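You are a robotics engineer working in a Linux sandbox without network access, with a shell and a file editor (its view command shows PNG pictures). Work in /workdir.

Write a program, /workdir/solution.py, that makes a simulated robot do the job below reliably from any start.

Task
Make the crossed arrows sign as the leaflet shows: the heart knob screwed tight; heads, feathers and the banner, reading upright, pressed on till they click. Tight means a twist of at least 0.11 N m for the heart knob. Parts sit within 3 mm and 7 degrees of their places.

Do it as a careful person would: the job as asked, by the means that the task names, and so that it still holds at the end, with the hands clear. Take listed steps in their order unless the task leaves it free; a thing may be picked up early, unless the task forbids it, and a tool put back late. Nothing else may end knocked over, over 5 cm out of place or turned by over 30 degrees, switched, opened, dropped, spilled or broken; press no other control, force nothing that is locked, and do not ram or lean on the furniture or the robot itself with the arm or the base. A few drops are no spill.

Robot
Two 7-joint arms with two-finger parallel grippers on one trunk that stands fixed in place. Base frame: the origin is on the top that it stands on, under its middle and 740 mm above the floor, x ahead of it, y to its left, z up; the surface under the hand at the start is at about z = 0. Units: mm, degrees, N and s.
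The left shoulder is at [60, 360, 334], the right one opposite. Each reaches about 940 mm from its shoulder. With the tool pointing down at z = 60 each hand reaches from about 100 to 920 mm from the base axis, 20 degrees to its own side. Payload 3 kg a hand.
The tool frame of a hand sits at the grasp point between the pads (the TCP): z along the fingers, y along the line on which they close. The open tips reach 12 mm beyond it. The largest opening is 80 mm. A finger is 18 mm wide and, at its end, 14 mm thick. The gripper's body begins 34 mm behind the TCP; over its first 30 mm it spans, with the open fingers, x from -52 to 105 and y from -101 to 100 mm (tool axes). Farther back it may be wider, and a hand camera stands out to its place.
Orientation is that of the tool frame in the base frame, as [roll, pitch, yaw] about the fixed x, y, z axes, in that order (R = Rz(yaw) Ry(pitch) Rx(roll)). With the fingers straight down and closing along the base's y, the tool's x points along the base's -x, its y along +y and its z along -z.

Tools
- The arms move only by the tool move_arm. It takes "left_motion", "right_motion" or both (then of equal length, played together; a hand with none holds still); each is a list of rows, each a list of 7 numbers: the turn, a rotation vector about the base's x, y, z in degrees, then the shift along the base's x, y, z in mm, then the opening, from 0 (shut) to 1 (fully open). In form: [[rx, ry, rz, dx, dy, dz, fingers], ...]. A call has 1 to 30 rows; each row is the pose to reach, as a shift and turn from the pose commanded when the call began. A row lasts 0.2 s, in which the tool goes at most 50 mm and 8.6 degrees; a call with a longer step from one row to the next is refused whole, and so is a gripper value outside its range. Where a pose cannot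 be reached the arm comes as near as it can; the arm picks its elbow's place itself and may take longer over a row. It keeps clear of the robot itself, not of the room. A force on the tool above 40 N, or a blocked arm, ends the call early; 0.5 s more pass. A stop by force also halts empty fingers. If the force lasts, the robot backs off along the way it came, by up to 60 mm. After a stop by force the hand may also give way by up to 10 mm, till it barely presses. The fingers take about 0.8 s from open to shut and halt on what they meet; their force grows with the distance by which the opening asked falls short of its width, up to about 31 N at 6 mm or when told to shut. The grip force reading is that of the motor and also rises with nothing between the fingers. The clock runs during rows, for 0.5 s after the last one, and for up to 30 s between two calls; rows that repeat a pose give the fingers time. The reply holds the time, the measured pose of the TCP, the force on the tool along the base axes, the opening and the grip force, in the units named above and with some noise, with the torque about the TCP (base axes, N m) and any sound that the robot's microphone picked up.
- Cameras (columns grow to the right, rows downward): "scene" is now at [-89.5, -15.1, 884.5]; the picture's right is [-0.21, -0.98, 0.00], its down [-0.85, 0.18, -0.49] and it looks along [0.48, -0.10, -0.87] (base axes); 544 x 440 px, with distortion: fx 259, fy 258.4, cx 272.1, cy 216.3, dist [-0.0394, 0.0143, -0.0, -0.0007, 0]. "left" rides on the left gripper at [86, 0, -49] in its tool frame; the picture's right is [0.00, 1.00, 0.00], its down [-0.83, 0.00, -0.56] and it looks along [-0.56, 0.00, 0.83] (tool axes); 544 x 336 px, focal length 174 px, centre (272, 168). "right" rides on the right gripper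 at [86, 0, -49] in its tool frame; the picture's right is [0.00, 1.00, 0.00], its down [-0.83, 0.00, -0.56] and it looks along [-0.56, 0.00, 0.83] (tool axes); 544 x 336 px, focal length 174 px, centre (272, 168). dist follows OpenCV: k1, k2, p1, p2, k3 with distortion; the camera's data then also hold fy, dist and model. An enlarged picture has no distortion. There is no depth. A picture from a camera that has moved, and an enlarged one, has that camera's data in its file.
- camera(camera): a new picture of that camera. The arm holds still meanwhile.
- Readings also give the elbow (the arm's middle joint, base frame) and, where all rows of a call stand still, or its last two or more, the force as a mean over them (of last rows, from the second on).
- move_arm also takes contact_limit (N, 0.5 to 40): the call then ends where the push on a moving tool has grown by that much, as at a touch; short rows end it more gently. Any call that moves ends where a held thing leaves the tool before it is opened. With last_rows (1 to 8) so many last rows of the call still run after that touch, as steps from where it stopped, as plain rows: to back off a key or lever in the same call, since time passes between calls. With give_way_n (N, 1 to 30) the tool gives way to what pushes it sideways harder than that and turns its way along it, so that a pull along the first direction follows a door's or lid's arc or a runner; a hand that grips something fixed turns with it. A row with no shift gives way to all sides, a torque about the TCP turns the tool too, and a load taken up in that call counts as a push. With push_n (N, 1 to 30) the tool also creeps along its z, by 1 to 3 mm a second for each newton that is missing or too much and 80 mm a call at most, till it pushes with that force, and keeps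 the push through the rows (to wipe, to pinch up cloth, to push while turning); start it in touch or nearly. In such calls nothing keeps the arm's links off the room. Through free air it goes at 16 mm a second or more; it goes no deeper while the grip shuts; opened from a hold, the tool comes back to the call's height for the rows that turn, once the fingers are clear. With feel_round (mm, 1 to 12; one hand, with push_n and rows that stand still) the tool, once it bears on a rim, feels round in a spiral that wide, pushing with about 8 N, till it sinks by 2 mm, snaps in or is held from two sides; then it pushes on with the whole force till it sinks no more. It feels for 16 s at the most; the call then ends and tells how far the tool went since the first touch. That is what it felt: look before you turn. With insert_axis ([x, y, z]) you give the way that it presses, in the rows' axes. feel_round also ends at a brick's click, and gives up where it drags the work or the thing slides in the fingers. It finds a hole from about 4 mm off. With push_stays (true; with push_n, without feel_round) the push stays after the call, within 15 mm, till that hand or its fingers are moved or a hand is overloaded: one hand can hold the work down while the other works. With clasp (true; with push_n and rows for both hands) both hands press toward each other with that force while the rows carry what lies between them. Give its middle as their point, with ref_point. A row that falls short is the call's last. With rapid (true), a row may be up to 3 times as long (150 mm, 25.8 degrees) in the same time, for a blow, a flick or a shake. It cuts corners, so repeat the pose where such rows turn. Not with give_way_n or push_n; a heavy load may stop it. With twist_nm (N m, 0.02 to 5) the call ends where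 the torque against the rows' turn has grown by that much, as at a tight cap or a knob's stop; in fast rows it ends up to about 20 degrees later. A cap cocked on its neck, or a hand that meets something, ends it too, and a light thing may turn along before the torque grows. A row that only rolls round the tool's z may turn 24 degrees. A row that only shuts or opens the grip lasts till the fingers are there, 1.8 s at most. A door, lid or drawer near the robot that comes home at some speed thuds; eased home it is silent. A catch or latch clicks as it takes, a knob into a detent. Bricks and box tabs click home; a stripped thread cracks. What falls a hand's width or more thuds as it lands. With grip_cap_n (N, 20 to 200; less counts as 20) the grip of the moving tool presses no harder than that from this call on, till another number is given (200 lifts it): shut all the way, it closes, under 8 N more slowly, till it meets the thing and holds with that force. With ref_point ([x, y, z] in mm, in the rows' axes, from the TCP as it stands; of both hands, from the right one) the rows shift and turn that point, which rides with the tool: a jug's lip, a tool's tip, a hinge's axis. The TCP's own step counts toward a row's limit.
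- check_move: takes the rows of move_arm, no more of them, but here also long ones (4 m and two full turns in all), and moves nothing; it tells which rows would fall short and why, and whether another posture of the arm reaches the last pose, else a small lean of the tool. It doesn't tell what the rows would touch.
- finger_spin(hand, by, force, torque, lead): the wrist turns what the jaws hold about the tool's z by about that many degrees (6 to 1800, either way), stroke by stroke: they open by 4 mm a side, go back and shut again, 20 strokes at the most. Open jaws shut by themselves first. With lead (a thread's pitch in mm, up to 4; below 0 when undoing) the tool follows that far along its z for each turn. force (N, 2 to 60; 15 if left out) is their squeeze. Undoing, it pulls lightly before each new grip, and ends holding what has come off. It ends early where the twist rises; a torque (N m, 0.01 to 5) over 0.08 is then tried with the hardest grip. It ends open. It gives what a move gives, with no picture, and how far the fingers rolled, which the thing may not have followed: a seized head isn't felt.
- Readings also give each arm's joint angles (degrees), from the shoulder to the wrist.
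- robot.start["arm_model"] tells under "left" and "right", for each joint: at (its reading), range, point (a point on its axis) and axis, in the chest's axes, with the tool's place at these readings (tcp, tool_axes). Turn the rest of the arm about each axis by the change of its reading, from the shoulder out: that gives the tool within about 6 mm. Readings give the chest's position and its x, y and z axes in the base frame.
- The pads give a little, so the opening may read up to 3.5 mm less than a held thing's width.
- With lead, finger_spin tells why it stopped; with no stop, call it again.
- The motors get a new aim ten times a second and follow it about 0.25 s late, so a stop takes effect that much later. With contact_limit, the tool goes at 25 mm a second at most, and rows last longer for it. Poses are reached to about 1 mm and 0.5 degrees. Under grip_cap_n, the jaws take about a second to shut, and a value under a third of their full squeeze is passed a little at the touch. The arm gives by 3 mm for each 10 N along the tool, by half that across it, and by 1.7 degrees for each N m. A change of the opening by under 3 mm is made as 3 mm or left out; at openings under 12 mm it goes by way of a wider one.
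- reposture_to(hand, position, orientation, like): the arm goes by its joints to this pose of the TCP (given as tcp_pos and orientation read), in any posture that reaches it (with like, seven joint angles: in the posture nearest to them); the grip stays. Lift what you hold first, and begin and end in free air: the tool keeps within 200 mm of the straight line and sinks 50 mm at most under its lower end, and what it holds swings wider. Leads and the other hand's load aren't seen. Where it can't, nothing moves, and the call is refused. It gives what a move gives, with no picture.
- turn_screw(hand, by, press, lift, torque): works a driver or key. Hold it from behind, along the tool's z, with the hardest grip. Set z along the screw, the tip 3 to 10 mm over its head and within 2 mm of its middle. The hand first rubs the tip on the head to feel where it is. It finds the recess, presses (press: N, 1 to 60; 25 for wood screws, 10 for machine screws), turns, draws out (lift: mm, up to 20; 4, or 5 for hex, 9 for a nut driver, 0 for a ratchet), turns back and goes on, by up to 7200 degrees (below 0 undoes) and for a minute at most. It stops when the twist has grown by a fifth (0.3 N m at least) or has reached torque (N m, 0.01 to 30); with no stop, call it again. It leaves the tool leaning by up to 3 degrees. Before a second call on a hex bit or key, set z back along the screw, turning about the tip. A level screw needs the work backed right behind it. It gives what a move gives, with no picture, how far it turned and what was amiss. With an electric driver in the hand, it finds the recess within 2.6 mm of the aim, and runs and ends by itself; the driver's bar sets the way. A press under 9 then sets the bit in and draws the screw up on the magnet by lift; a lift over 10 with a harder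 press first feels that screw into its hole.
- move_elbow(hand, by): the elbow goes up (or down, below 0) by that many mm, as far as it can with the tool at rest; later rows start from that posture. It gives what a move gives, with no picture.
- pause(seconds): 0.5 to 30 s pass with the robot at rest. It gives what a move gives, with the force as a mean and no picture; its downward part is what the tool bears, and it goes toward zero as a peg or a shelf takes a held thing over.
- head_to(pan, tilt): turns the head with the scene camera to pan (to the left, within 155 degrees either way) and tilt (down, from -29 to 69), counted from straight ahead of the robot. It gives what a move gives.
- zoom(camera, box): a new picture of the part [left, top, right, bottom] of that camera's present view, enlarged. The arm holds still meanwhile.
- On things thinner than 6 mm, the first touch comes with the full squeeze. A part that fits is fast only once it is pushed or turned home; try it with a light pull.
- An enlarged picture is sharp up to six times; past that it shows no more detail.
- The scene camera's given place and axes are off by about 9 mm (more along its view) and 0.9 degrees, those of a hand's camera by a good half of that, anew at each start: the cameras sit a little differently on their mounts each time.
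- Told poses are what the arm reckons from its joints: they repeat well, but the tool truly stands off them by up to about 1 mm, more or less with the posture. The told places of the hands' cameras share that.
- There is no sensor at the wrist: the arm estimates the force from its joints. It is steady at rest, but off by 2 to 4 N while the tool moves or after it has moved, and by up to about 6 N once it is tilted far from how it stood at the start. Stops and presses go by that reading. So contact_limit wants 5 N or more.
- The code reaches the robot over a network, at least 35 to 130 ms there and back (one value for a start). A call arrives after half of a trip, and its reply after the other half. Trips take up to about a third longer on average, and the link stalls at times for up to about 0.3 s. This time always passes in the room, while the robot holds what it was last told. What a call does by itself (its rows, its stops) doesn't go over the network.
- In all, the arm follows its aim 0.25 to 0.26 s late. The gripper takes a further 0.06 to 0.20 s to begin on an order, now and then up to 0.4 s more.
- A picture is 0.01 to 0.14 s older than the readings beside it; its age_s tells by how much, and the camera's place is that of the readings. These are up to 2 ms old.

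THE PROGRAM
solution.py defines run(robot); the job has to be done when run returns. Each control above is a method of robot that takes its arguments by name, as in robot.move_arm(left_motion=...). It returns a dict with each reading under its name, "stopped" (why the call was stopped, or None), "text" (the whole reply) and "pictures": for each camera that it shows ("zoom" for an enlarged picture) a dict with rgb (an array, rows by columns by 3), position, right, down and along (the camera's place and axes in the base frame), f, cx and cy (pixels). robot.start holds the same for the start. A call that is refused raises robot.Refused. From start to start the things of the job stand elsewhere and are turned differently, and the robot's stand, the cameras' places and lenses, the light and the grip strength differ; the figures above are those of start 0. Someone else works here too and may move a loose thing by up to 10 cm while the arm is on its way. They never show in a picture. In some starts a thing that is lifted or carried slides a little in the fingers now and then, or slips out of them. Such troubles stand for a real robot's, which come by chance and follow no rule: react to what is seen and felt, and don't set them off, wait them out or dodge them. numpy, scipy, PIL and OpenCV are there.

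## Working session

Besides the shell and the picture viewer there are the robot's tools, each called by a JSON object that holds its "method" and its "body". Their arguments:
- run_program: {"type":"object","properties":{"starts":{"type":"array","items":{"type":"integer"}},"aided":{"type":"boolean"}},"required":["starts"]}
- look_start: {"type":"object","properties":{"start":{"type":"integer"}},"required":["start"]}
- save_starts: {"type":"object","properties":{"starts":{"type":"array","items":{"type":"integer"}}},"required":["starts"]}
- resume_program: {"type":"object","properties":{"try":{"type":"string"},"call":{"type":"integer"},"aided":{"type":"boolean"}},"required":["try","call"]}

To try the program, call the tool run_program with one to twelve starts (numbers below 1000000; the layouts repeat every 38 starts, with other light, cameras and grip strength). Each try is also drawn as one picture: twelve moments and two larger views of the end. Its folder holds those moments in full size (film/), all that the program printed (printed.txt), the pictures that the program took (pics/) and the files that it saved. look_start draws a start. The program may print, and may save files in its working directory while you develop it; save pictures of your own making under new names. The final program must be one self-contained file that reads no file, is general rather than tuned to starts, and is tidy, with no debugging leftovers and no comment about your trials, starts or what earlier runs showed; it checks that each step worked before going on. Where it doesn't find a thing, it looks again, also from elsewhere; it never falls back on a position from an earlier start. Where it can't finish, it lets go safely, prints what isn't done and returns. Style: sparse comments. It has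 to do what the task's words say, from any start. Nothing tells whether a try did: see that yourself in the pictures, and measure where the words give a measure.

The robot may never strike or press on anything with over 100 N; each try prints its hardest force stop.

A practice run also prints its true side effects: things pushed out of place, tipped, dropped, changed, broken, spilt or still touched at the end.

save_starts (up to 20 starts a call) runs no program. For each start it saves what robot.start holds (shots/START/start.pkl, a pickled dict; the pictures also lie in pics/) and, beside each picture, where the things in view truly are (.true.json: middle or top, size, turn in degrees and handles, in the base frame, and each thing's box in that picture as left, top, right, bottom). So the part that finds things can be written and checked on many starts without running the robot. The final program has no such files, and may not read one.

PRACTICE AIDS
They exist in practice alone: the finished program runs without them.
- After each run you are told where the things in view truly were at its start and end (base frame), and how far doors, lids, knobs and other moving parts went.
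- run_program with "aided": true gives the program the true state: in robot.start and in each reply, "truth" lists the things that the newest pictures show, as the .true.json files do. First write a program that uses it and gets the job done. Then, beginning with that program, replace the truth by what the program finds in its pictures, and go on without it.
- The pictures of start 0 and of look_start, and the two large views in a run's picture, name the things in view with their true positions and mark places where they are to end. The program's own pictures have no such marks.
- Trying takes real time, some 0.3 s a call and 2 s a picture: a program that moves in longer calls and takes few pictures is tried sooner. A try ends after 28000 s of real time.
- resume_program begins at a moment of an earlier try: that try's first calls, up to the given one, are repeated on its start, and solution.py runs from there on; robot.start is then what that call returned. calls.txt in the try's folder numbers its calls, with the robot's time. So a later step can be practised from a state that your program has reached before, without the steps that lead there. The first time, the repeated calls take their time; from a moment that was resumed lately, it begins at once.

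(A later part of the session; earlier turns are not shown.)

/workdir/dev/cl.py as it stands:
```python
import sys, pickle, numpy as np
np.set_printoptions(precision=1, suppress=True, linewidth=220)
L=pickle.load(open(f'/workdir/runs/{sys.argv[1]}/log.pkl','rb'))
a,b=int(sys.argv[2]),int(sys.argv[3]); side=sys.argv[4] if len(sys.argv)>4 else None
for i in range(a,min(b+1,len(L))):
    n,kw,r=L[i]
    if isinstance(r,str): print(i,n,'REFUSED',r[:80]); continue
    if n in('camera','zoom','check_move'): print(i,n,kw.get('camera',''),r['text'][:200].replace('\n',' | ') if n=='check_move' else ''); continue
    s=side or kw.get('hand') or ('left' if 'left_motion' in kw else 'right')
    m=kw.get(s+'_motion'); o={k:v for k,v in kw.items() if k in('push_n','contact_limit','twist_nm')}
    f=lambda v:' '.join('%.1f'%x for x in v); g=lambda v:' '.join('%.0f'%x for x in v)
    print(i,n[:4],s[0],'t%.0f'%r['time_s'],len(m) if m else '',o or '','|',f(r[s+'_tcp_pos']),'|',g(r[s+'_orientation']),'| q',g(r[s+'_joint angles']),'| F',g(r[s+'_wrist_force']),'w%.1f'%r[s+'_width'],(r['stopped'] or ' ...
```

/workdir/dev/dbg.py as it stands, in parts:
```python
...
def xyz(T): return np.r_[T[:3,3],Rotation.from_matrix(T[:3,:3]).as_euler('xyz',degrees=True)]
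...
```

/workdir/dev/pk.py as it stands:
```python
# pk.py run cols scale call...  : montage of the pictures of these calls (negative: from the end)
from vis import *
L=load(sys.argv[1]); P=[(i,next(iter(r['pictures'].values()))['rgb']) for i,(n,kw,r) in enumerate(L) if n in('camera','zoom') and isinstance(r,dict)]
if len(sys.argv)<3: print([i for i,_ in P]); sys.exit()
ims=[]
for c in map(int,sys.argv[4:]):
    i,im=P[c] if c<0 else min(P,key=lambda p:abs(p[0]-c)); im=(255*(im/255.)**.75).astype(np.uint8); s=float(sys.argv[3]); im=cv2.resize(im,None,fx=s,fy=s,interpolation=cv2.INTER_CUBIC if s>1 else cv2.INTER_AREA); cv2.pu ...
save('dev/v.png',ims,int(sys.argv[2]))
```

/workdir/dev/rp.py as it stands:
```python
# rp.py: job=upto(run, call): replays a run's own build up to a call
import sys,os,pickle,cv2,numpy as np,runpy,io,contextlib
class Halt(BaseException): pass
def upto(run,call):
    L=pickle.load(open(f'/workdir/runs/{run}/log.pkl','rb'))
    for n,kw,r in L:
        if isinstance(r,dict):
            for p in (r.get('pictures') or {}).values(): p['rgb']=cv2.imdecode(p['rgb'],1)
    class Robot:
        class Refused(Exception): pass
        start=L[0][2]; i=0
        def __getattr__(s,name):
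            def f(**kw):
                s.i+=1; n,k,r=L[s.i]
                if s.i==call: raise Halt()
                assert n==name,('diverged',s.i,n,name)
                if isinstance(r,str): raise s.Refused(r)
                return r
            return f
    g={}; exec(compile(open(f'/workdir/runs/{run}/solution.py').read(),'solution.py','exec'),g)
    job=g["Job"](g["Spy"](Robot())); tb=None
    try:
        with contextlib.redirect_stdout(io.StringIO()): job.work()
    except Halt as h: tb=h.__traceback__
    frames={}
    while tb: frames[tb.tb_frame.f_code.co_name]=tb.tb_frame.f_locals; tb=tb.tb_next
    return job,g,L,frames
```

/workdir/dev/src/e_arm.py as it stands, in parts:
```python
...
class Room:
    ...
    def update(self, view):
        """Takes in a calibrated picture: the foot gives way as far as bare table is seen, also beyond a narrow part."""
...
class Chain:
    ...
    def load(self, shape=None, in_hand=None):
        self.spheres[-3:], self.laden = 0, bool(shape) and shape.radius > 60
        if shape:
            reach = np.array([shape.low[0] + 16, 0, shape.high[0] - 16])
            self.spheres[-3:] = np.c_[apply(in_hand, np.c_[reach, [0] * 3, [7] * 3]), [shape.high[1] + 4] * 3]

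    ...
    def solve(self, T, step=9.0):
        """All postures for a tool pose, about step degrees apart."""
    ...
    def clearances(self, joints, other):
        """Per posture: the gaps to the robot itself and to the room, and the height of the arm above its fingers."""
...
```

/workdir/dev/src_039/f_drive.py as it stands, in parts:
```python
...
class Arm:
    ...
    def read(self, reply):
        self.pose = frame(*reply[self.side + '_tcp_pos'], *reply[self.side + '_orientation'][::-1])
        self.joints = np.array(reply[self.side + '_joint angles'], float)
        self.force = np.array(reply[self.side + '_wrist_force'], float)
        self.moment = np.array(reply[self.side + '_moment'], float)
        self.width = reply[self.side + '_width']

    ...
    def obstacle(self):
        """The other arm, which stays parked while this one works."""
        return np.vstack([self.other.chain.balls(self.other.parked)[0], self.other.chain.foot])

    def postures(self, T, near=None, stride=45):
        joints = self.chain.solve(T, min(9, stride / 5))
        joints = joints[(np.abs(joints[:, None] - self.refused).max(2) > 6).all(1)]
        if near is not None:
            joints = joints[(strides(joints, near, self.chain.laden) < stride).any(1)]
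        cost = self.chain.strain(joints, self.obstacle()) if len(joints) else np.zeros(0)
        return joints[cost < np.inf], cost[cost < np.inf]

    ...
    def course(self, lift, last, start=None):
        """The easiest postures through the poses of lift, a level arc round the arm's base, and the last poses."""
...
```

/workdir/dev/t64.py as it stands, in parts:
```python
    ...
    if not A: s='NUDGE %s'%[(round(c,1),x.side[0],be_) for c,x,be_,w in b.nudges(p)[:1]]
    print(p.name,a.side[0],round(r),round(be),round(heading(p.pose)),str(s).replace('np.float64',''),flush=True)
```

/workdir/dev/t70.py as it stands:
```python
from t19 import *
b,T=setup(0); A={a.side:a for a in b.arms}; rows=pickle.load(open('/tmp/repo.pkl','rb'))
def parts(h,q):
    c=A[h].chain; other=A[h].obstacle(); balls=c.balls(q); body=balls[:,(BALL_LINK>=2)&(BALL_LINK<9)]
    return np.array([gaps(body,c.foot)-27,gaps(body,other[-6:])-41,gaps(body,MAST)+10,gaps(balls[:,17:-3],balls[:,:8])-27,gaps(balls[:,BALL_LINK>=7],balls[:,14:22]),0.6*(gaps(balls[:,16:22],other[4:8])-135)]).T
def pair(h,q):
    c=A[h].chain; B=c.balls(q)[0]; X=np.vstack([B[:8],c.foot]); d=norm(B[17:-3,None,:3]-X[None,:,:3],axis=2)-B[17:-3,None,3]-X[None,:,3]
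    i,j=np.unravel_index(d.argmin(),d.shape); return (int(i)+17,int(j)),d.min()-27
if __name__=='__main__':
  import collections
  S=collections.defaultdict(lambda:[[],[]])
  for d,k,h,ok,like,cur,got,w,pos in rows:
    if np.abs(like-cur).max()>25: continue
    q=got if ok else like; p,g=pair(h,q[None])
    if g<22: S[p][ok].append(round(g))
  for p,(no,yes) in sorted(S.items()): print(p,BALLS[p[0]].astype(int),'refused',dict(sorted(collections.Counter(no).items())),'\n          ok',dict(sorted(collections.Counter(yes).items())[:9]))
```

```bash
cd /workdir/dev; python3 cl.py 041_start279 44 53 | cut -c1-200; python3 - <<'E'
import pickle
L=pickle.load(open('/workdir/runs/041_start279/log.pkl','rb'))
for k in (52,53,55): print(k, L[k][2]['text'][:900].replace('\n',' | '))
print(L[53][1])
E
python3 pk.py 041_start279 2 1.2 48 49 64 65
```

```text
44 zoom left 
45 check_move  every row is in reach
46 move l t66 4  | 374.4 27.2 61.2 | 180 0 -132 | q 46 18 1 145 -0 18 95 | F -0 -1 2 w15.4  
47 camera left 
48 zoom left 
49 check_move  every row is in reach
50 move l t67 1  | 374.4 27.3 61.4 | 180 0 -132 | q 46 18 1 145 -0 18 95 | F -0 -1 3 w15.4  
51 check_move  every row is in reach
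52 move l t71 16 {'contact_limit': 8} | 374.1 26.9 46.3 | 180 0 -132 | q 46 20 0 144 -1 16 95 | F -0 -2 2 w15.4  
53 move l t73 16 {'contact_limit': 8} | 374.2 26.8 45.9 | 180 0 -132 | q 46 20 1 144 -0 16 95 | F -0 -2 2 w15.4 stopped in row 5 (left hand): the force on the too 
52 time_s: 71.2 | left_tcp_pos: [374.1, 26.9, 46.3] | left_orientation: [179.9, 0.0, -132.4] | left_wrist_force: [-0.4, -1.9, 1.9] | left_moment: [0.23, -0.09, 0.18] | left_width: 15.4 | left_finger_force: 33.2 | left_joint angles: [46.0, 20.4, 0.5, 144.0, -0.6, 15.7, 94.7] | left_elbow: [190.1, 225.1, 601.2] | right_tcp_pos: [269.9, -834.6, 330.2] | right_orientation: [180.0, 0.0, -66.1] | right_wrist_force: [-1.5, 1.3, 0.2] | right_moment: [0.06, 0.04, 0.04] | right_width: 80.0 | right_finger_force: 0.2 | right_joint angles: [-47.3, -4.9, -18.4, 124.3, -1.8, 60.4, -178.8] | right_elbow: [75.1, -414.9, 655.9] | left joints allow a turn about the tool's z of: [350.0, -70.0] | chest position: [0.1, -0.0, 333.9] | chest axes: [[1.0, 0.0, 0.0], [0.0, 1.0, 0.0], [0.0, 0.0, 1.0]] | head pan, tilt: [-15.1, 62.1]
53 time_s: 72.8 | left_tcp_pos: [374.2, 26.8, 45.9] | left_orientation: [179.9, 0.0, -132.4] | left_wrist_force: [-0.5, -1.8, 2.1] | left_moment: [0.18, -0.16, 0.14] | left_width: 15.4 | left_finger_force: 32.6 | left_joint angles: [46.0, 20.5, 0.6, 144.0, -0.5, 15.6, 94.7] | left_elbow: [190.0, 224.0, 601.1] | right_tcp_pos: [270.0, -834.6, 330.2] | right_orientation: [180.0, 0.0, -66.1] | right_wrist_force: [-1.4, 1.0, 0.1] | right_moment: [0.1, 0.05, 0.04] | right_width: 80.0 | right_finger_force: 0.1 | right_joint angles: [-47.3, -4.9, -18.4, 124.3, -1.8, 60.4, -178.8] | right_elbow: [75.1, -414.9, 655.9] | left joints allow a turn about the tool's z of: [350.0, -70.0] | chest position: [0.1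, -0.0, 333.9] | chest axes: [[1.0, 0.0, 0.0], [0.0, 1.0, 0.0], [0.0, 0.0, 1.0]] | head pan, tilt: [-15.1, 62.1] | stopped in row 5 (left hand): the force on the tool changed by as much as was asked; the commanded pose now lies on the row's 
55 time_s: 74.5 | left_tcp_pos: [374.3, 26.9, 45.9] | left_orientation: [179.9, 0.0, -132.4] | left_wrist_force: [-1.0, -0.9, 2.2] | left_moment: [0.22, -0.14, 0.16] | left_width: 15.4 | left_finger_force: 32.9 | left_joint angles: [46.0, 20.5, 0.5, 144.0, -0.5, 15.6, 94.7] | left_elbow: [190.0, 224.0, 601.1] | right_tcp_pos: [270.0, -834.6, 330.2] | right_orientation: [180.0, 0.0, -66.1] | right_wrist_force: [-1.6, 1.1, 0.1] | right_moment: [0.08, 0.03, 0.04] | right_width: 80.0 | right_finger_force: 0.1 | right_joint angles: [-47.3, -4.9, -18.4, 124.3, -1.8, 60.4, -178.8] | right_elbow: [75.1, -414.9, 655.9] | left joints allow a turn about the tool's z of: [350.0, -70.0] | chest position: [0.1, -0.0, 333.9] | chest axes: [[1.0, 0.0, 0.0], [0.0, 1.0, 0.0], [0.0, 0.0, 1.0]] | head pan, tilt: [-15.1, 62.1] | stopped in row 5 (left hand): the force on the tool changed by as much as was asked; the commanded pose now lies on the row's
{'left_motion': [[-9.122674337184194e-14, 4.97229782344834e-13, -8.00721612676549e-13, -6.821210263296962e-13, -8.171241461241152e-14, -0.30467771054981796, 0.0], [-2.4754488878472374e-13, 1.482762140394788e-12, -2.3962243321150168e-12, -2.0463630789890885e-12, -2.4513724383723456e-13, -1.2985278854239937, 0.0], [-3.7385114859627826e-13, 2.47693631889346e-12, -3.994435049937019e-12, -3.410605131648481e-12, -4.085620730620576e-13, -2.2923780602981836, 0.0], [-5.34534185327593e-13, 3.4742457830282354e-12, -5.599652041896976e-12, -4.774847184307873e-12, -5.719869022868806e-13, -3.2862282351723593, 0.0], [-6.766557265139441e-13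, 4.4628628557281674e-12, -7.19437633219599e-12, -6.0822458181064576e-12, -7.354117315117037e-13, -4.280078410046542, 0.0], [-8.157088256899917e-13, 5.453023352825466e-12, -8.791788569274655e-12, -7.44648787076585e-12, -8.988365607365267e-13, -5.273928584920725, 0.0], [-9.760606100533425e-13, 6.448442591633419e-12, -1.0389699339422882e-11, -8.810729923425242e-12, -1.0622613899613498e-12, -6.267778759794908, 0.0], [-1.100627215461763e-12, 7.434650821667129e-12, -1.1990452131136252e-11, -1.0174971976084635e-11, -1.2256862191861728e-12, -7.2616289346690905, 0.0], [-1.2456354834050345e-12, 8.431974847675467e-12, -1.3595835047458113e-11, -1.1539214028744027e-11, -1.3926637620897964e-12, -8.255479109543273, 0.0], [-1.4047282424316559e-12, 9.422765947438455e-12, -1.5191663691519556e-11, -1.290345608140342e-11, -1.5560885913146194e-12, -9.249329284417449, 0.0], [-1.5457568789062434e-12, 1.0408816923438612e-11, -1.6781265248370885e-11, -1.4267698134062812e-11, -1.7195134205394424e-12, -10.243179459291639, 0.0], [-1.6970348249123575e-12, 1.1400110495140598e-11, -1.8378876070439366e-11, -1.5575096767861396e-11, -1.8829382497642655e-12, -11.237029634165822, 0.0], [-1.8409206411222665e-12, 1.2392679834889248e-11, -1.997980147015923e-11, -1.693933882052079e-11, -2.0463630789890885e-12, -12.230879809039997, 0.0], [-1.979406604941522e-12, 1.3388586983281758e-11, -2.157958317339869e-11, -1.830358087318018e-11, -2.2097879082139116e-12, -13.224729983914187, 0.0], [-2.1357080074267333e-12, 1.4378590225294818e-11, -2.317861166462871e-11, -1.9667822925839573e-11, -2.3732127374387346e-12, -14.218580158788363, 0.0], [-2.2162048109688674e-12, 1.487248219806967e-11, -2.397548826544741e-11, -2.034994395216927e-11, -2.454925152051146e-12, -14.715505216409952, 0.0]], 'contact_limit': 8}
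```

View /workdir/dev/v.png

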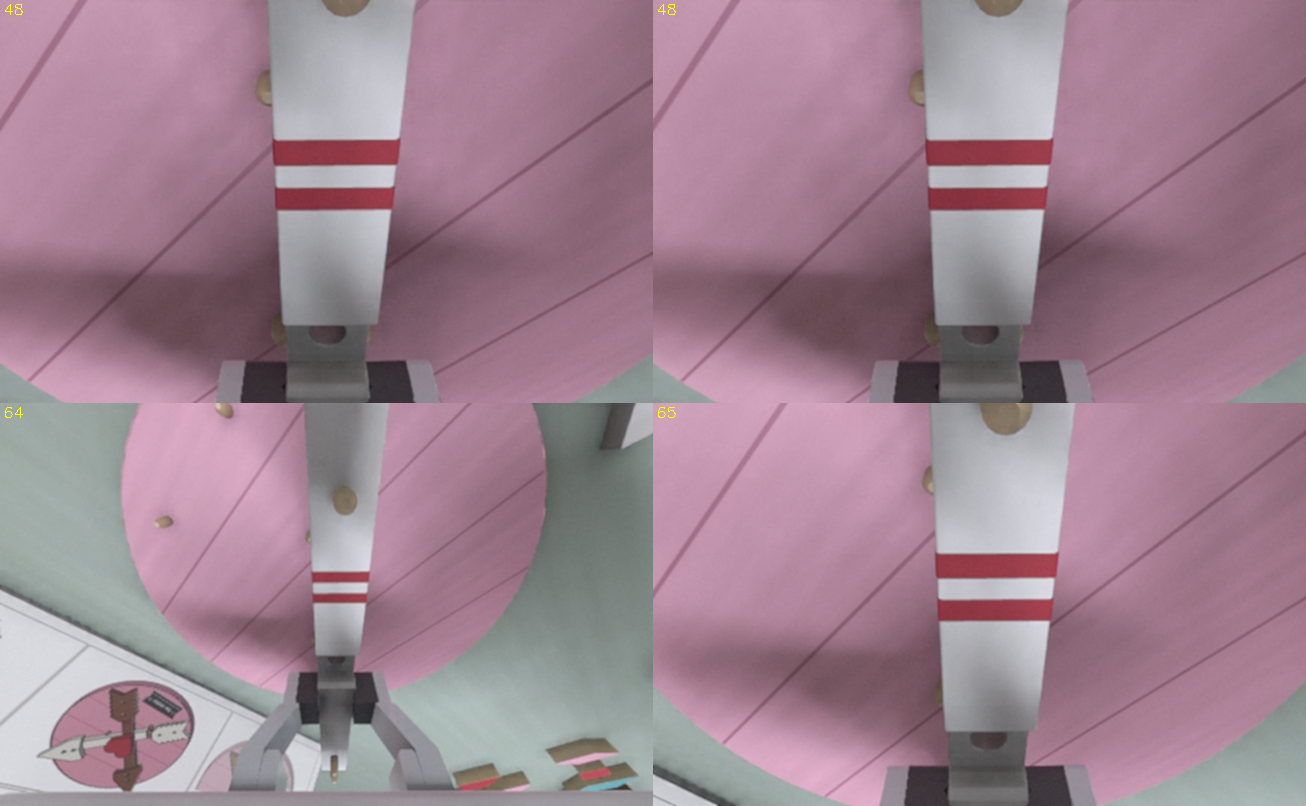

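```bash
cd /workdir; python3 - <<'E'
import glob,re,collections
for d in sorted(glob.glob('runs/0[234]*')):
    try: t=open(d+'/trace.txt').read()
    except Exception: continue
    cur=None; off=None; held=None
    for l in t.splitlines():
        if l.startswith('=='): cur=l.split('call')[0][3:]
        if l.strip().startswith('off'): off=l.strip()
        if l.strip().startswith('short') and cur and 'shaft' in cur:
            v=float(l.split()[1])
            if v>2: print(d[5:],cur,re.sub(' +',' ',off),re.sub(' +',' ',l.strip()))
E
grep -c "short" runs/03*/trace.txt | head -0; sed -n 1,150p dev/src/c_fit.py
```

```text
028_start22 brown shaft  off [ 0.6 0.1 0.1 -0.3 0. -0.1] short 7.52 [ 1.8 -1.6 0.7] [-0. -0.9 -7. 0.1 0.1 -0.2]
030_start44 brown shaft  off [-0.2 0.2 -0.3 -0.1 0.1 0.1] short 7.45 [ 0.3 0.5 -1.6] [-0.4 0.1 -7. -0.2 -0.1 -0.1]
032_start79 brown shaft  off [ 0.1 -0.1 -0.3 -0.2 0.2 0.1] short 7.17 [ 0.5 -1. 0.7] [-0. 0.5 -6.7 0.1 0.2 -0.2] 154.7
033_start80 white shaft  off [ 0.3 0.2 -0. 0.2 -0.3 0.1] short 22.44 [-0.4 0.8 0.7] [ 0.9 -0.3 -21.9 -0.2 -0.3 -0.1] 133.8
033_start80 white shaft  off [ 0.3 0. -0. 0.4 0.5 -0.1] short 22.1 [-0.3 -0.9 0. ] [ 0.5 -0.3 -21.6 -0. 0.3 0. ] 133.2
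033_start80 white shaft  off [ 0.2 -0.4 -1.3 0.3 0.4 -0.1] short 22.37 [-0.6 1.3 1. ] [ 0.9 -0.3 -21.8 0.1 0.1 0.1] 133.5
033_start98 white shaft  off [-0.7 -0.2 -1. -0.1 1.3 -0.1] short 3.08 [ 0. -0.3 0.6] [-0.6 -0.2 -2.6 0.1 -0.3 0.1] 134.4
033_start98 white shaft  off [-0.2 0.2 0.1 0.1 0.1 0.1] short 14.81 [0.1 0.1 0.1] [ -0.7 0.5 -14.3 -0.1 0.1 -0.1] 135.2
034_start91 white shaft  off [ 0.3 0. 0.4 -0.1 0.4 0.2] short 14.13 [ 0.5 2.3 -0.2] [ -0.1 -0.3 -13.6 -0.1 -0.1 -0.2] 161.3
036_start58 white shaft  off [-0.6 -0. 0.5 -0.3 0.1 0.2] short 14.03 [-2.6 -0.4 12.1] [ -0.7 0.6 -13.5 -0.1 0.2 -0.2] 164.0
036_start69 brown shaft  off [ 0.4 0.5 -0.1 -0.4 -0.2 0.1] short 7.69 [1. 0.1 1. ] [-0.2 0.1 -7.2 0.1 0.1 -0. ] 137.7
036_start69 brown shaft  off [ 0.2 0.3 -0.5 0.4 -0.1 0.3] short 7.29 [0.1 0. 0.3] [-0.3 0.1 -6.8 0.1 0.2 -0. ] 137.9
036_start69 brown shaft  off [-0.1 0.2 -0.6 0.2 -0.3 0. ] short 7.55 [1. 0.6 1.5] [-0.1 -0. -7.1 0.1 -0.1 -0. ] 138.1
037_start3 brown shaft  off [-0.3 -0.1 0.1 -0.2 0.1 -0. ] short 7.17 [ 0.8 -0.7 0.1] [ 0.1 0.1 -6.7 0.1 0.1 0. ] 154.5
038_start18 white shaft  off [-0.1 0.1 -0. -0.1 -0.2 0.1] short 14.01 [-1.2 -1.2 0.3] [ 0.5 -0.1 -13.5 0. -0.2 -0.1] 143.2
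041_start279 white shaft  off [ 0.8 -0.2 0.1 0.1 -0.1 -0. ] short 14.32 [-1. -0.9 2.2] [ -0.5 -0.4 -13.8 -0.1 -0.1 0. ] 144.0
041_start279 white shaft  off [ 0.4 -0.1 0.2 0. 0.1 -0. ] short 14.47 [-2.2 -1. 3.1] [ -0.5 0. -14. -0. 0.2 0. ] 144.0
041_start279 white shaft  off [ 0.4 -0. 0.7 -0. 0.1 -0. ] short 14.46 [-0.3 -1.3 2.3] [ -0.7 -0. -14. 0. 0.2 0. ] 144.0
041_start76 white shaft  off [-0.3 -0.7 0.1 -0.1 -0.3 -0.2] short 14.24 [-0.8 0.5 0.7] [ 0.1 -0.3 -13.7 0.1 -0.3 0.1] 143.2
041_start76 brown shaft  off [-0.6 0.2 -0.4 0.2 0. -0.1] short 7.52 [0.5 0.8 1. ] [-0.6 -0.1 -7. 0.2 -0. 0.1] 139.9
# ---------------------------------------------------------------- pictures

class View:
    """An undistorted picture with its camera; hand holds the tool's pose and opening, for hiding fingers."""

    def __init__(self, picture, table=None, mount=np.eye(4), hand=None):
        self.rgb, self.f, self.hand = np.asarray(picture['rgb'], np.float32), picture['f'], hand
        self.centre = np.array([picture['cx'], picture['cy']]) - 0.5
        self.size = np.array(self.rgb.shape[1::-1])
        if 'dist' in picture:
            K = np.array([[self.f, 0, self.centre[0]], [0, picture['fy'], self.centre[1]], [0, 0, 1]])
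            plain = K.copy()
            plain[1, 1] = self.f
            self.rgb = cv2.undistort(self.rgb, K, np.asarray(picture['dist'], float), None, plain)
        self.told = np.eye(4)
        self.told[:3, :3] = Rotation.from_matrix(np.c_[picture['right'], picture['down'], picture['along']]).as_matrix()
        self.told[:3, 3] = picture['position']
        self.table, self.materials = table_tone(self) if table is None else table, None
        self.place(mount)

    def place(self, mount):
        self.pose = self.told @ mount
        self.eye = self.pose[:3, 3]

    def depth(self, points):
        return (points - self.eye) @ self.pose[:3, 2]

    def project(self, points):
        local = (points - self.eye) @ self.pose[:3, :3]
        return self.centre + self.f * local[..., :2] / np.maximum(local[..., 2:], 1)

    def shows(self, pixels, margin=1):
        return ((pixels >= margin) & (pixels <= self.size - 1 - margin)).all(-1)

    def behind_fingers(self, points):
        if self.hand is None:
            return np.zeros(points.shape[:-1], bool)
        to_tool, half = inv(self.hand[0]), self.hand[1] / 2
        eye = apply(to_tool, self.eye)
        ray = apply(to_tool, points) - eye
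        hidden = ray[..., 2] < 0.2 * -ray[..., 0]
        for x in (11, 0, -11):
            t = (x - eye[0]) / np.minimum(ray[..., 0], -1e-6)
            y, z = np.abs(eye[1] + t * ray[..., 1]), eye[2] + t * ray[..., 2]
            back = np.maximum(0, -z)
            hidden |= (t < 1) & (z < 13.5) & (y > half - 1.5 + 0.5 * np.maximum(0, back - 14)) & (y < half + 18 + back)
        return hidden

    def hidden(self, points, things):
        hidden = self.behind_fingers(points)
        for shape, T in things:
            start, eye = apply(inv(T), points), apply(inv(T), self.eye)
            ray = unit(eye - start)
            ray[np.abs(ray) < 1e-6] = 1e-6
            spans = (np.array([[*shape.low, 0], [*shape.high, shape.height]])[:, None] - start) / ray
            near, far = np.maximum(spans.min(0).max(1), 0.6), spans.max(0).min(1)
            steps = near[:, None] + (far - near)[:, None] * np.linspace(0, 1, 28) ** 1.5
            hidden |= (far > near) & shape.contains(start[:, None] + steps[..., None] * ray[:, None]).any(1)
        return hidden


def edge_peaks(view, pixels, normals, span, keep=5):
    """The strongest colour steps along each normal: offsets in pixels, and strengths from 0 to 1."""
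    stride = max(0.5, span / 24)
    offsets = np.arange(-np.ceil(span / stride) - 2, np.ceil(span / stride) + 3) * stride
    image = cv2.GaussianBlur(view.rgb, (0, 0), max(0.7, stride))
    profile = 0
    for side in (-2, 0, 2):
        at = (pixels + side * stride * normals[:, ::-1] * (1, -1))[:, None] + offsets[:, None] * normals[:, None]
        profile = profile + cv2.remap(image, at.astype(np.float32), None, cv2.INTER_CUBIC, borderMode=cv2.BORDER_REPLICATE) / 3
    step = norm(profile[:, 2:] - profile[:, :-2], axis=2) / (profile[:, 1:-1].mean(2) + 40)
    a, b, c = step[:, :-2], step[:, 1:-1], step[:, 2:]
    where = offsets[2:-2] + stride * 0.5 * ((a - c) / np.minimum(a - 2 * b + c, -1e-9)).clip(-1, 1)
    floor = 2.5 * np.percentile(step, 15)
    strength = np.where((b >= a) & (b > c), np.maximum(b - floor, 0), 0)
    best = np.argsort(-strength, 1)[:, :keep]
    strength = np.take_along_axis(strength, best, 1)
    return np.take_along_axis(where, best, 1), strength / (strength + 0.05)


def measure_edges(shape, T, views, others, reach):
    """Per visible edge sample: how it shifts with the pose, the steps near it and a pixel's size (all in mm).

    Also whether it is sure to show, which a crease between two faces of one colour is not.
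    """
    found = []
    for view in views:
        local, tangents = shape.edges(apply(inv(T), view.eye))
        points = apply(T, local)
        pixels = view.project(points)
        along = view.project(apply(T, local + 0.1 * tangents)) - pixels
        pixel = np.maximum(view.depth(points), 1) / view.f
        use = view.shows(pixels, 3) & (norm(along, axis=1) * pixel > 0.025)
        use[use] = ~view.hidden(points[use], [(shape, T), *others])
        if use.sum() < 5:
            continue
        ray = points[use] - view.eye
        aside = unit(np.cross(ray, tangents[use] @ T[:3, :3].T)) * np.maximum(0.7, pixel[use, None])
        behind = [view.hidden(view.eye + 1.5 * (ray + side * aside), [(shape, T)]) for side in (1, -1)]
        sure = (np.flatnonzero(use) >= shape.slab_edges) | ~(behind[0] & behind[1])
        local, pixels, pixel = local[use], pixels[use], pixel[use]
        normals = unit(along[use])[:, ::-1] * (1, -1)
        slopes = [((view.project(apply(T @ twist(d), local)) - pixels) * normals).sum(1) * pixel * 100 for d in np.eye(6) / 100]
        where, strength = edge_peaks(view, pixels, normals, max(3, reach / np.median(pixel)))
        found.append((np.transpose(slopes), where * pixel[:, None], strength, pixel, sure))
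    if not found:
        return None
    return [np.concatenate(column) for column in zip(*found)]


def fit(shape, T, views, spread, others=(), reach=5.0):
    """Moves the shape onto the pictures' edges. spread: the doubt per axis of the first guess (0 fixes it).

    Returns the pose and the share of visible edges that the pictures bear out, in the worse of two directions.
    """
    spread = np.array(spread, float)
    free, guess, score = spread > 0, T, 0.0
    for turn, span in enumerate(s for s in (reach, 3.0, 1.5, 0.8) if s <= reach):
        edges = measure_edges(shape, T, views, others, 1.5 * span)
        if edges is None:
            return guess, 0.0
        slopes, where, strength, pixel, sure = edges
        bearing, slopes, so_far = slopes[:, :2] ** 2 * sure[:, None], slopes[:, free], untwist(inv(guess) @ T)[free]
        d, widths = np.zeros(free.sum()), np.geomspace(span / 2, span / 5, 6)
        if turn == 0 and reach >= 3:
            grid = np.linspace(-span, span, 11)
            trials = np.zeros((11 ** 3, 6))
            trials[:, [0, 1, 5]] = np.array(list(itertools.product(grid, repeat=3))) * (1, 1, 57 / shape.radius)
            trials, thin = trials[:, free], slice(None, None, max(1, len(where) // 250))
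            miss = ((trials @ slopes[thin].T)[..., None] - where[thin]) / (span / 5 + pixel[thin, None] / 2)
            d = trials[(strength[thin] * np.exp(-miss ** 2 / 2)).max(2).sum(1).argmax()]
            widths = np.geomspace(span / 4, span / 6, 6)
        for width in widths:
            miss = (where - (slopes @ d)[:, None]) / np.maximum(width, 0.6 * pixel)[:, None]
            odds = strength * np.exp(-miss ** 2 / 2)
            aim = (odds * where).sum(1) / (odds.sum(1) + 1e-9)
            weight = odds.sum(1) / (odds.sum(1) + 0.15) / (0.3 ** 2 + pixel ** 2)
            prior = spread[free] ** -2.0
            d = np.linalg.solve(slopes.T * weight @ slopes + np.diag(prior), slopes.T * weight @ aim - prior * so_far)
        move = np.zeros(6)
        move[free] = d
        T = T @ twist(move)
        near = np.abs(where - (slopes @ d)[:, None]) < np.maximum(0.55, 1.1 * pixel)[:, None]
        score = (((strength > 0.15) & near).any(1) @ bearing / np.maximum(bearing.sum(0), 12)).min()
    return T, score
```

```bash
cd /workdir/dev; python3 cl.py 041_start279 100 116 | cut -c1-150; cat > t74.py <<'E'
from rp import *
job,g,L,fr=upto('041_start279',105); globals().update({k:v for k,v in g.items() if k not in('run',)})
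print(fr.keys())
arm=fr['carry']['self']; last=fr['carry']['last']
print(arm.joints, xyz(arm.pose), [xyz(T) for T in last], xyz(fr['lay']['spot']))
for T in last:
    q,c=arm.postures(T); print([(q[i].round(),round(c[i],1)) for i in np.argsort(c)[:4]],len(q))
    q=arm.chain.solve(T); o=np.array(arm.chain.clearances(q,arm.obstacle())); i=np.abs(q[:,[2,4]]).sum(1).argsort()[:3]; print(q[i],o[:,i])
print(arm.course([arm.pose],last,arm.joints))
E
python3 t74.py 2>&1 | sed 's/np.float64//g; s/array//g' | cut -c1-420
```

```text
100 check_move  every row is in reach
101 move l t106 4  | 373.9 27.3 79.8 | 180 0 -132 | q 46 15 0 145 -0 20 94 | F 0 -1 -0 w15.0  
102 check_move  every row is in reach
103 move l t107 3  | 373.5 27.7 135.6 | 180 0 -132 | q 46 6 1 146 0 29 94 | F -2 -2 2 w15.0  
104 repo l t111   | 349.3 -21.0 212.0 | 147 -1 49 | q 4 -5 39 151 -74 -0 -14 | F 0 -3 0 w15.0  
105 reposture_to REFUSED it found no way there; nothing moved
106 reposture_to REFUSED it found no way there; nothing moved
107 reposture_to REFUSED it found no way there; nothing moved
108 reposture_to REFUSED it found no way there; nothing moved
109 reposture_to REFUSED it found no way there; nothing moved
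110 check_move  every row is in reach
111 move l t116 21 {'contact_limit': 8} | 349.9 -20.9 192.4 | 147 -1 49 | q 3 0 40 147 -93 2 4 | F 0 -2 1 w15.0  
112 move l t121 21 {'contact_limit': 8} | 350.0 -21.4 172.5 | 147 -1 49 | q 3 5 40 144 -104 5 14 | F 0 -3 3 w15.0  
113 move l t126 21 {'contact_limit': 8} | 349.4 -21.5 152.0 | 147 -1 49 | q 4 10 41 143 -113 9 21 | F -0 -2 3 w15.0  
114 move l t131 21 {'contact_limit': 8} | 350.1 -20.9 133.4 | 147 -1 49 | q 1 14 44 142 -118 12 25 | F -0 -2 2 w15.0  
115 move l t136 21 {'contact_limit': 8} | 349.9 -20.8 112.9 | 147 -1 49 | q 1 18 44 141 -123 16 28 | F 1 -3 3 w15.0  
116 move l t140 21 {'contact_limit': 8} | 350.2 -20.8 93.5 | 147 -1 49 | q 1 22 44 141 -126 19 30 | F -0 -2 1 w15.0  
dict_keys(['upto', 'work', '<genexpr>', 'complete', 'attempt', 'recover', 'lay', 'carry', 'travel', 'swing', 'reposture', 'call', 'f'])
[  4.4  -4.8  38.9 151.  -73.5  -0.3 -13.7] [349.3 -21.  212.  147.1  -1.2  48.9] [([ 213.5,  175. ,   80. ,  179.9,    0.1, -132.3]), ([ 213.5,  175. ,   14. ,  179.9,    0.1, -132.3])] [200.  160.    0.    0.    0.   47.8]
[(([  8.,  14.,  53., 156., 143., -19., -37.]), (1.8)), (([  96.,   15.,  -56.,  157., -141.,  -19., -129.]), (1.8)), (([  1.,  16.,  62., 158., 136., -20., -28.]), (1.9)), (([ 102.,   17.,  -64.,  158., -134.,  -21., -138.]), (1.9))] 25
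[[ -15.3   29.9   80.4  163.3  109.3  -31.4   -0.8]
 [  73.6   11.2  -28.6  153.5 -162.5  -17.5 -103.6]
 [  74.3   11.2  -29.5  153.6 -161.9  -17.6 -104.3]] [[ -7.6  35.1  34.9]
 [173.6 242.2 242.6]
 [102.9 102.9 102.9]]
[(([ 53.,  22.,  10., 154., 140.,  -6., -30.]), (1.2)), (([  49.,   22.,  -10.,  154., -143.,   -6., -129.]), (1.3)), (([ 52.,  22.,   9., 153., 147.,  -6., -39.]), (1.4)), (([   5.,   20.,   22.,  164., -107.,    8., -179.]), (1.5))] 49
[[ 22.6  22.5  40.1 173.   54.8 -17.7  54.7]
 [ 21.   23.4  42.  172.3  58.  -18.4  51.7]
 [ 15.2  27.   47.9 170.4  66.5 -21.7  42.7]] [[  2.9   2.6   3.2]
 [233.8 232.7 227.7]
 [ 36.9  36.9  36.9]]
(inf, None)
```

```bash
cd /workdir/dev; cat > t75.py <<'E'
from t70 import *
L=pickle.load(open(f'/workdir/runs/{sys.argv[1]}/log.pkl','rb')); cur={}
for k,(n,kw,r) in enumerate(L):
    if n=='reposture_to' and int(sys.argv[2])<=k<=int(sys.argv[3]):
        h=kw['hand']; like=np.array(kw['like']); path=np.linspace(cur[h],like,15); P=parts(h,path)
        print(k,'ok ' if isinstance(r,dict) else 'REF',cur[h].round().astype(int),like.round().astype(int),np.round(kw['position']).astype(int),'end',P[-1].round().astype(int),'min',P.min(0).round().astype(int),pair(h,like[None])[0])
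    if isinstance(r,dict) and 'left_joint angles' in r:
        for h in A: cur[h]=np.array(r[h+'_joint angles'])
E
python3 t75.py 041_start279 104 190 | sed 's/  */ /g; s/\[ /[/g' | cut -c1-200
```

```text
104 ok [46 6 1 146 0 29 94] [1 -5 42 151 -74 -1 -13] [350 -22 212] end [267 293 204 169 64 152] min [263 269 204 147 40 152] (17, 7)
105 REF [4 -5 39 151 -74 0 -14] [-44 -15 84 156 -148 -30 -121] [214 175 135] end [55 343 140 19 33 124] min [55 248 130 19 33 123] (30, 1)
106 REF [4 -5 39 151 -74 0 -14] [-44 -20 82 157 -140 -32 -130] [214 175 135] end [55 343 120 19 35 133] min [55 252 120 19 33 131] (30, 1)
107 REF [4 -5 39 151 -74 0 -14] [-43 -11 86 155 -156 -28 -112] [214 175 135] end [55 343 147 19 33 116] min [55 243 124 19 33 115] (30, 1)
108 REF [4 -5 39 151 -74 0 -14] [136 15 -96 156 -148 -30 -121] [214 175 135] end [55 343 140 37 33 124] min [55 233 97 37 33 124] (30, 5)
109 REF [4 -5 39 151 -74 0 -14] [70 8 -29 154 -107 -16 -72] [238 45 116] end [186 245 122 160 51 139] min [186 232 122 160 51 139] (17, 7)
127 ok [1 14 44 142 -117 12 24] [48 13 0 142 0 25 -83] [382 6 104] end [271 313 195 157 45 151] min [248 270 195 157 45 115] (17, 7)
139 ok [46 13 2 142 -1 25 -82] [52 12 0 139 0 29 -80] [364 -29 123] end [272 278 185 163 47 130] min [271 278 185 157 46 130] (17, 7)
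162 ok [51 17 1 139 -1 24 -79] [5 7 38 159 -16 16 -73] [321 82 86] end [181 337 215 125 51 185] min [181 273 182 125 48 133] (17, 7)
163 ok [5 7 38 159 -16 16 -74] [-16 10 55 158 -29 18 -66] [328 88 86] end [181 345 223 116 57 193] min [180 337 216 116 51 185] (22, 1)
164 ok [-15 10 54 158 -28 18 -66] [-33 17 67 157 -46 22 -55] [330 98 86] end [175 355 231 109 65 201] min [175 345 224 109 56 193] (22, 1)
165 ok [-32 16 66 157 -45 22 -56] [-43 21 74 159 -55 25 -50] [320 113 86] end [157 363 230 94 67 208] min [157 354 230 94 65 201] (22, 1)
166 ok [-43 20 74 159 -54 24 -50] [-53 28 80 161 -65 30 -44] [310 128 86] end [140 372 227 82 66 214] min [140 363 226 82 66 208] (22, 1)
167 REF [-52 27 80 161 -64 30 -45] [-77 27 94 172 -71 28 -45] [267 185 86] end [70 408 218 18 66 238] min [70 373 218 18 66 215] (22, 1)
168 ok [-52 27 80 161 -64 30 -45] [-39 20 69 156 -50 25 -56] [345 113 86] end [176 375 252 113 65 213] min [140 372 227 82 65 213] (22, 1)
169 ok [-38 19 68 156 -48 24 -57] [-51 25 77 160 -60 28 -49] [326 131 86] end [149 382 243 90 67 220] min [149 376 243 90 64 213] (22, 1)
170 REF [-50 24 77 160 -59 28 -50] [-60 31 83 163 -69 33 -44] [306 149 86] end [123 389 232 68 66 225] min [123 382 232 68 66 220] (22, 1)
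171 REF [-50 24 77 160 -59 28 -50] [-56 23 82 163 -60 27 -50] [313 145 87] end [131 388 237 70 67 224] min [131 382 237 70 67 220] (22, 1)
172 ok [-50 24 77 160 -59 28 -50] [-55 17 82 164 -52 22 -56] [313 145 87] end [131 388 237 64 65 224] min [131 382 237 64 65 220] (22, 1)
173 REF [-55 17 82 164 -52 22 -56] [-67 24 88 167 -66 27 -47] [290 165 86] end [100 397 226 43 66 231] min [100 389 226 43 65 224] (22, 1)
174 ok [-55 17 82 164 -52 22 -56] [-55 17 82 164 -53 22 -55] [313 146 87] end [130 389 237 64 65 224] min [130 389 237 64 65 224] (22, 1)
175 REF [-55 17 82 164 -52 22 -56] [-67 25 88 167 -66 28 -47] [291 166 86] end [100 398 227 44 66 231] min [100 390 227 44 65 225] (22, 1)
176 ok [-55 17 82 164 -52 22 -56] [-55 18 82 164 -53 22 -55] [313 146 87] end [130 389 237 64 65 224] min [130 389 237 64 65 224] (22, 1)
177 REF [-55 17 82 164 -52 22 -56] [-67 25 88 167 -66 28 -47] [291 166 86] end [100 398 227 44 66 231] min [100 390 227 44 65 225] (22, 1)
178 ok [-55 17 82 164 -52 22 -56] [-62 20 89 164 -54 26 -54] [313 146 96] end [131 391 239 64 66 224] min [131 390 238 64 65 224] (22, 1)
179 ok [-62 21 88 164 -55 26 -54] [-70 29 96 164 -58 34 -52] [313 146 114] end [134 394 243 66 68 224] min [131 391 239 64 66 224] (22, 1)
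180 ok [-70 29 96 164 -58 35 -52] [-76 32 103 164 -56 39 -53] [313 146 132] end [137 396 249 68 67 224] min [134 394 244 67 67 224] (22, 1)
181 ok [-75 33 102 164 -57 40 -53] [-80 31 108 165 -52 39 -56] [313 146 141] end [139 397 252 69 65 223] min [137 396 249 68 65 223] (22, 1)
182 ok [-80 30 108 165 -51 38 -57] [14 -1 29 128 -107 0 -14] [428 -102 336] end [274 333 215 217 64 144] min [140 332 215 69 63 144] (17, 7)
183 REF [9 -1 35 128 -107 1 -14] [113 13 -81 149 -155 -31 59] [267 185 141] end [81 413 162 53 38 143] min [81 311 162 53 38 130] (28, 5)
184 REF [9 -1 35 128 -107 1 -14] [107 9 -72 148 -163 -30 68] [267 185 141] end [81 398 180 57 39 134] min [81 311 180 57 38 125] (28, 5)
185 REF [9 -1 35 128 -107 1 -14] [-66 -14 97 150 -153 -31 56] [267 185 141] end [81 416 156 39 38 146] min [81 328 156 39 38 134] (28, 1)
186 REF [9 -1 35 128 -107 1 -14] [78 -7 -32 139 24 -15 52] [525 -31 424] end [273 426 242 148 39 169] min [273 311 214 148 39 144] (17, 7)
187 REF [9 -1 35 128 -107 1 -14] [-9 4 54 138 28 -15 47] [540 -22 337] end [273 400 230 146 41 165] min [273 301 215 146 41 144] (17, 7)
188 ok [9 -1 35 128 -107 1 -14] [90 -32 -59 172 -50 37 -74] [262 151 141] end [105 363 213 41 51 218] min [105 333 213 41 51 144] (22, 5)
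189 ok [88 -31 -57 173 -48 35 -76] [93 -31 -63 172 -53 35 -73] [262 151 132] end [102 362 209 39 52 217] min [102 362 209 39 50 217] (22, 5)
190 REF [91 -29 -60 172 -50 33 -74] [102 -30 -75 171 -61 34 -67] [262 151 114] end [98 360 203 36 56 217] min [98 360 203 36 51 217] (22, 5)
```

```bash
cd /workdir/dev; python3 - <<'E'
import pickle,numpy as np
L=pickle.load(open('/workdir/runs/041_start76/log.pkl','rb'))
for k,(n,kw,r) in enumerate(L):
    if isinstance(r,dict) and r.get('stopped') and 'as much as was asked' not in r['stopped']: print(k,n,{a:b for a,b in kw.items() if 'motion' not in a},r['stopped'][:120])
E
grep -n "shaft call\|short\|== " ../runs/041_start76/trace.txt | sed 's/  */ /g' | cut -c1-120 | head -30
```

```text
623 move_arm {'contact_limit': 16} stopped in row 7 (left hand): the force on the tool passed its limit at 40 N (the readings are from after the stop); the
1:== white shaft call 12
25: short 14.24 [-0.8 0.5 0.7] [ 0.1 -0.3 -13.7 0.1 -0.3 0.1] 143.2
33: short 0.26 [ 1.9 1.6 -0.2] [ 0.2 -0.4 0.2 -0. -0. 0.2] 142.3
37:== brown shaft call 103
49: short 7.52 [0.5 0.8 1. ] [-0.6 -0.1 -7. 0.2 -0. 0.1] 139.9
57: short 0.49 [0.5 0.1 0.3] [-0.4 0.3 0. 0.3 -0.1 0.1] 139.7
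61:== heart knob call 166
77: short -0.17 [-0.3 -1.8 -2. ] [ 0.4 0.5 0.7 -0.1 0.2 0.1] 150.6
122:== white head call 387
150: short 1.81 [0.3 2. 3.2] [ 0.5 0.2 -1.3 0.2 -0.1 0.2] 124.6
156:== brown head call 521
177: short 0.06 [ 1.3 -0.6 1.4] [-0.1 0.3 0.4 0.2 0. 0.1] 136.5
183:== white feather call 606
217: short 1.01 [0.9 1. 1.9] [-0.5 0.2 -0.5 -0.1 -0.2 -0.2] 153.0
223:== brown feather call 724
254: short 0.65 [ 0.2 -1.6 0.8] [ 0.2 -0.2 -0.1 -0. -0.2 0.2] 157.2
260:== banner call 880
280: short 0.6 [0.6 2.3 0.2] [ 0.1 0.2 -0.1 0.2 -0. -0.1] 145.8
```

```bash
cd /workdir/dev; python3 cl.py 041_start76 612 626 | grep -v check_move | cut -c1-170; python3 - <<'E'
import pickle,numpy as np,glob
# how far the hand drifts sideways from where it is told while it creeps down
out=[]
for d in sorted(glob.glob('/workdir/runs/03[6-9]*')+glob.glob('/workdir/runs/04*')):
    try: t=open(d+'/trace.txt').read()
    except Exception: continue
    for l in t.splitlines():
        if l.strip().startswith('short'):
            v=[float(x) for x in l.replace('[',' ').replace(']',' ').split()[1:]]
            out.append((v[0],np.hypot(v[4],v[5])))
o=np.array(out); ok=o[:,0]<2.5
print(len(o),np.percentile(o[ok,1],[25,50,75,95]),np.percentile(o[o[:,0]>6,1],[25,50,75,95]),(o[:,0]>6).sum())
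E
```

```text
612 repo l t914   | 529.7 278.1 109.2 | -180 0 105 | q 10 12 -0 142 0 26 -66 | F -0 2 -1 w53.5  
613 camera left 
614 zoom left 
615 move l t917 2  | 529.9 278.5 109.7 | 180 0 105 | q 10 12 -0 142 0 26 -66 | F -0 2 -1 w0.0  
617 move l t918 4  | 529.7 278.5 47.5 | -180 0 105 | q 10 22 0 141 0 17 -65 | F 0 0 -0 w0.0  
619 move l t924 20 {'contact_limit': 8} | 530.5 278.0 22.2 | 180 0 105 | q 10 26 0 139 0 14 -65 | F 0 2 -0 w0.0 stopped in row 20 (left hand): the force on the to 
621 move l t925 3 {'contact_limit': 8} | 530.0 278.1 22.2 | -180 0 105 | q 10 26 0 139 -0 14 -65 | F 1 1 -1 w0.0 stopped in row 3 (left hand): the force on the too 
623 move l t927 9 {'contact_limit': 16} | 522.6 265.5 22.1 | 180 -0 105 | q 11 26 0 140 -0 14 -63 | F 0 2 0 w0.0 stopped in row 7 (left hand): the force on the too 
625 move l t928 3  | 523.3 265.2 28.2 | 180 0 105 | q 11 25 0 140 -0 14 -63 | F -1 1 -1 w0.0  
211 [0.2236068  0.31622777 0.5        0.90439089] [0.50247549 1.11128505 1.83843702 2.61402651] 54
```

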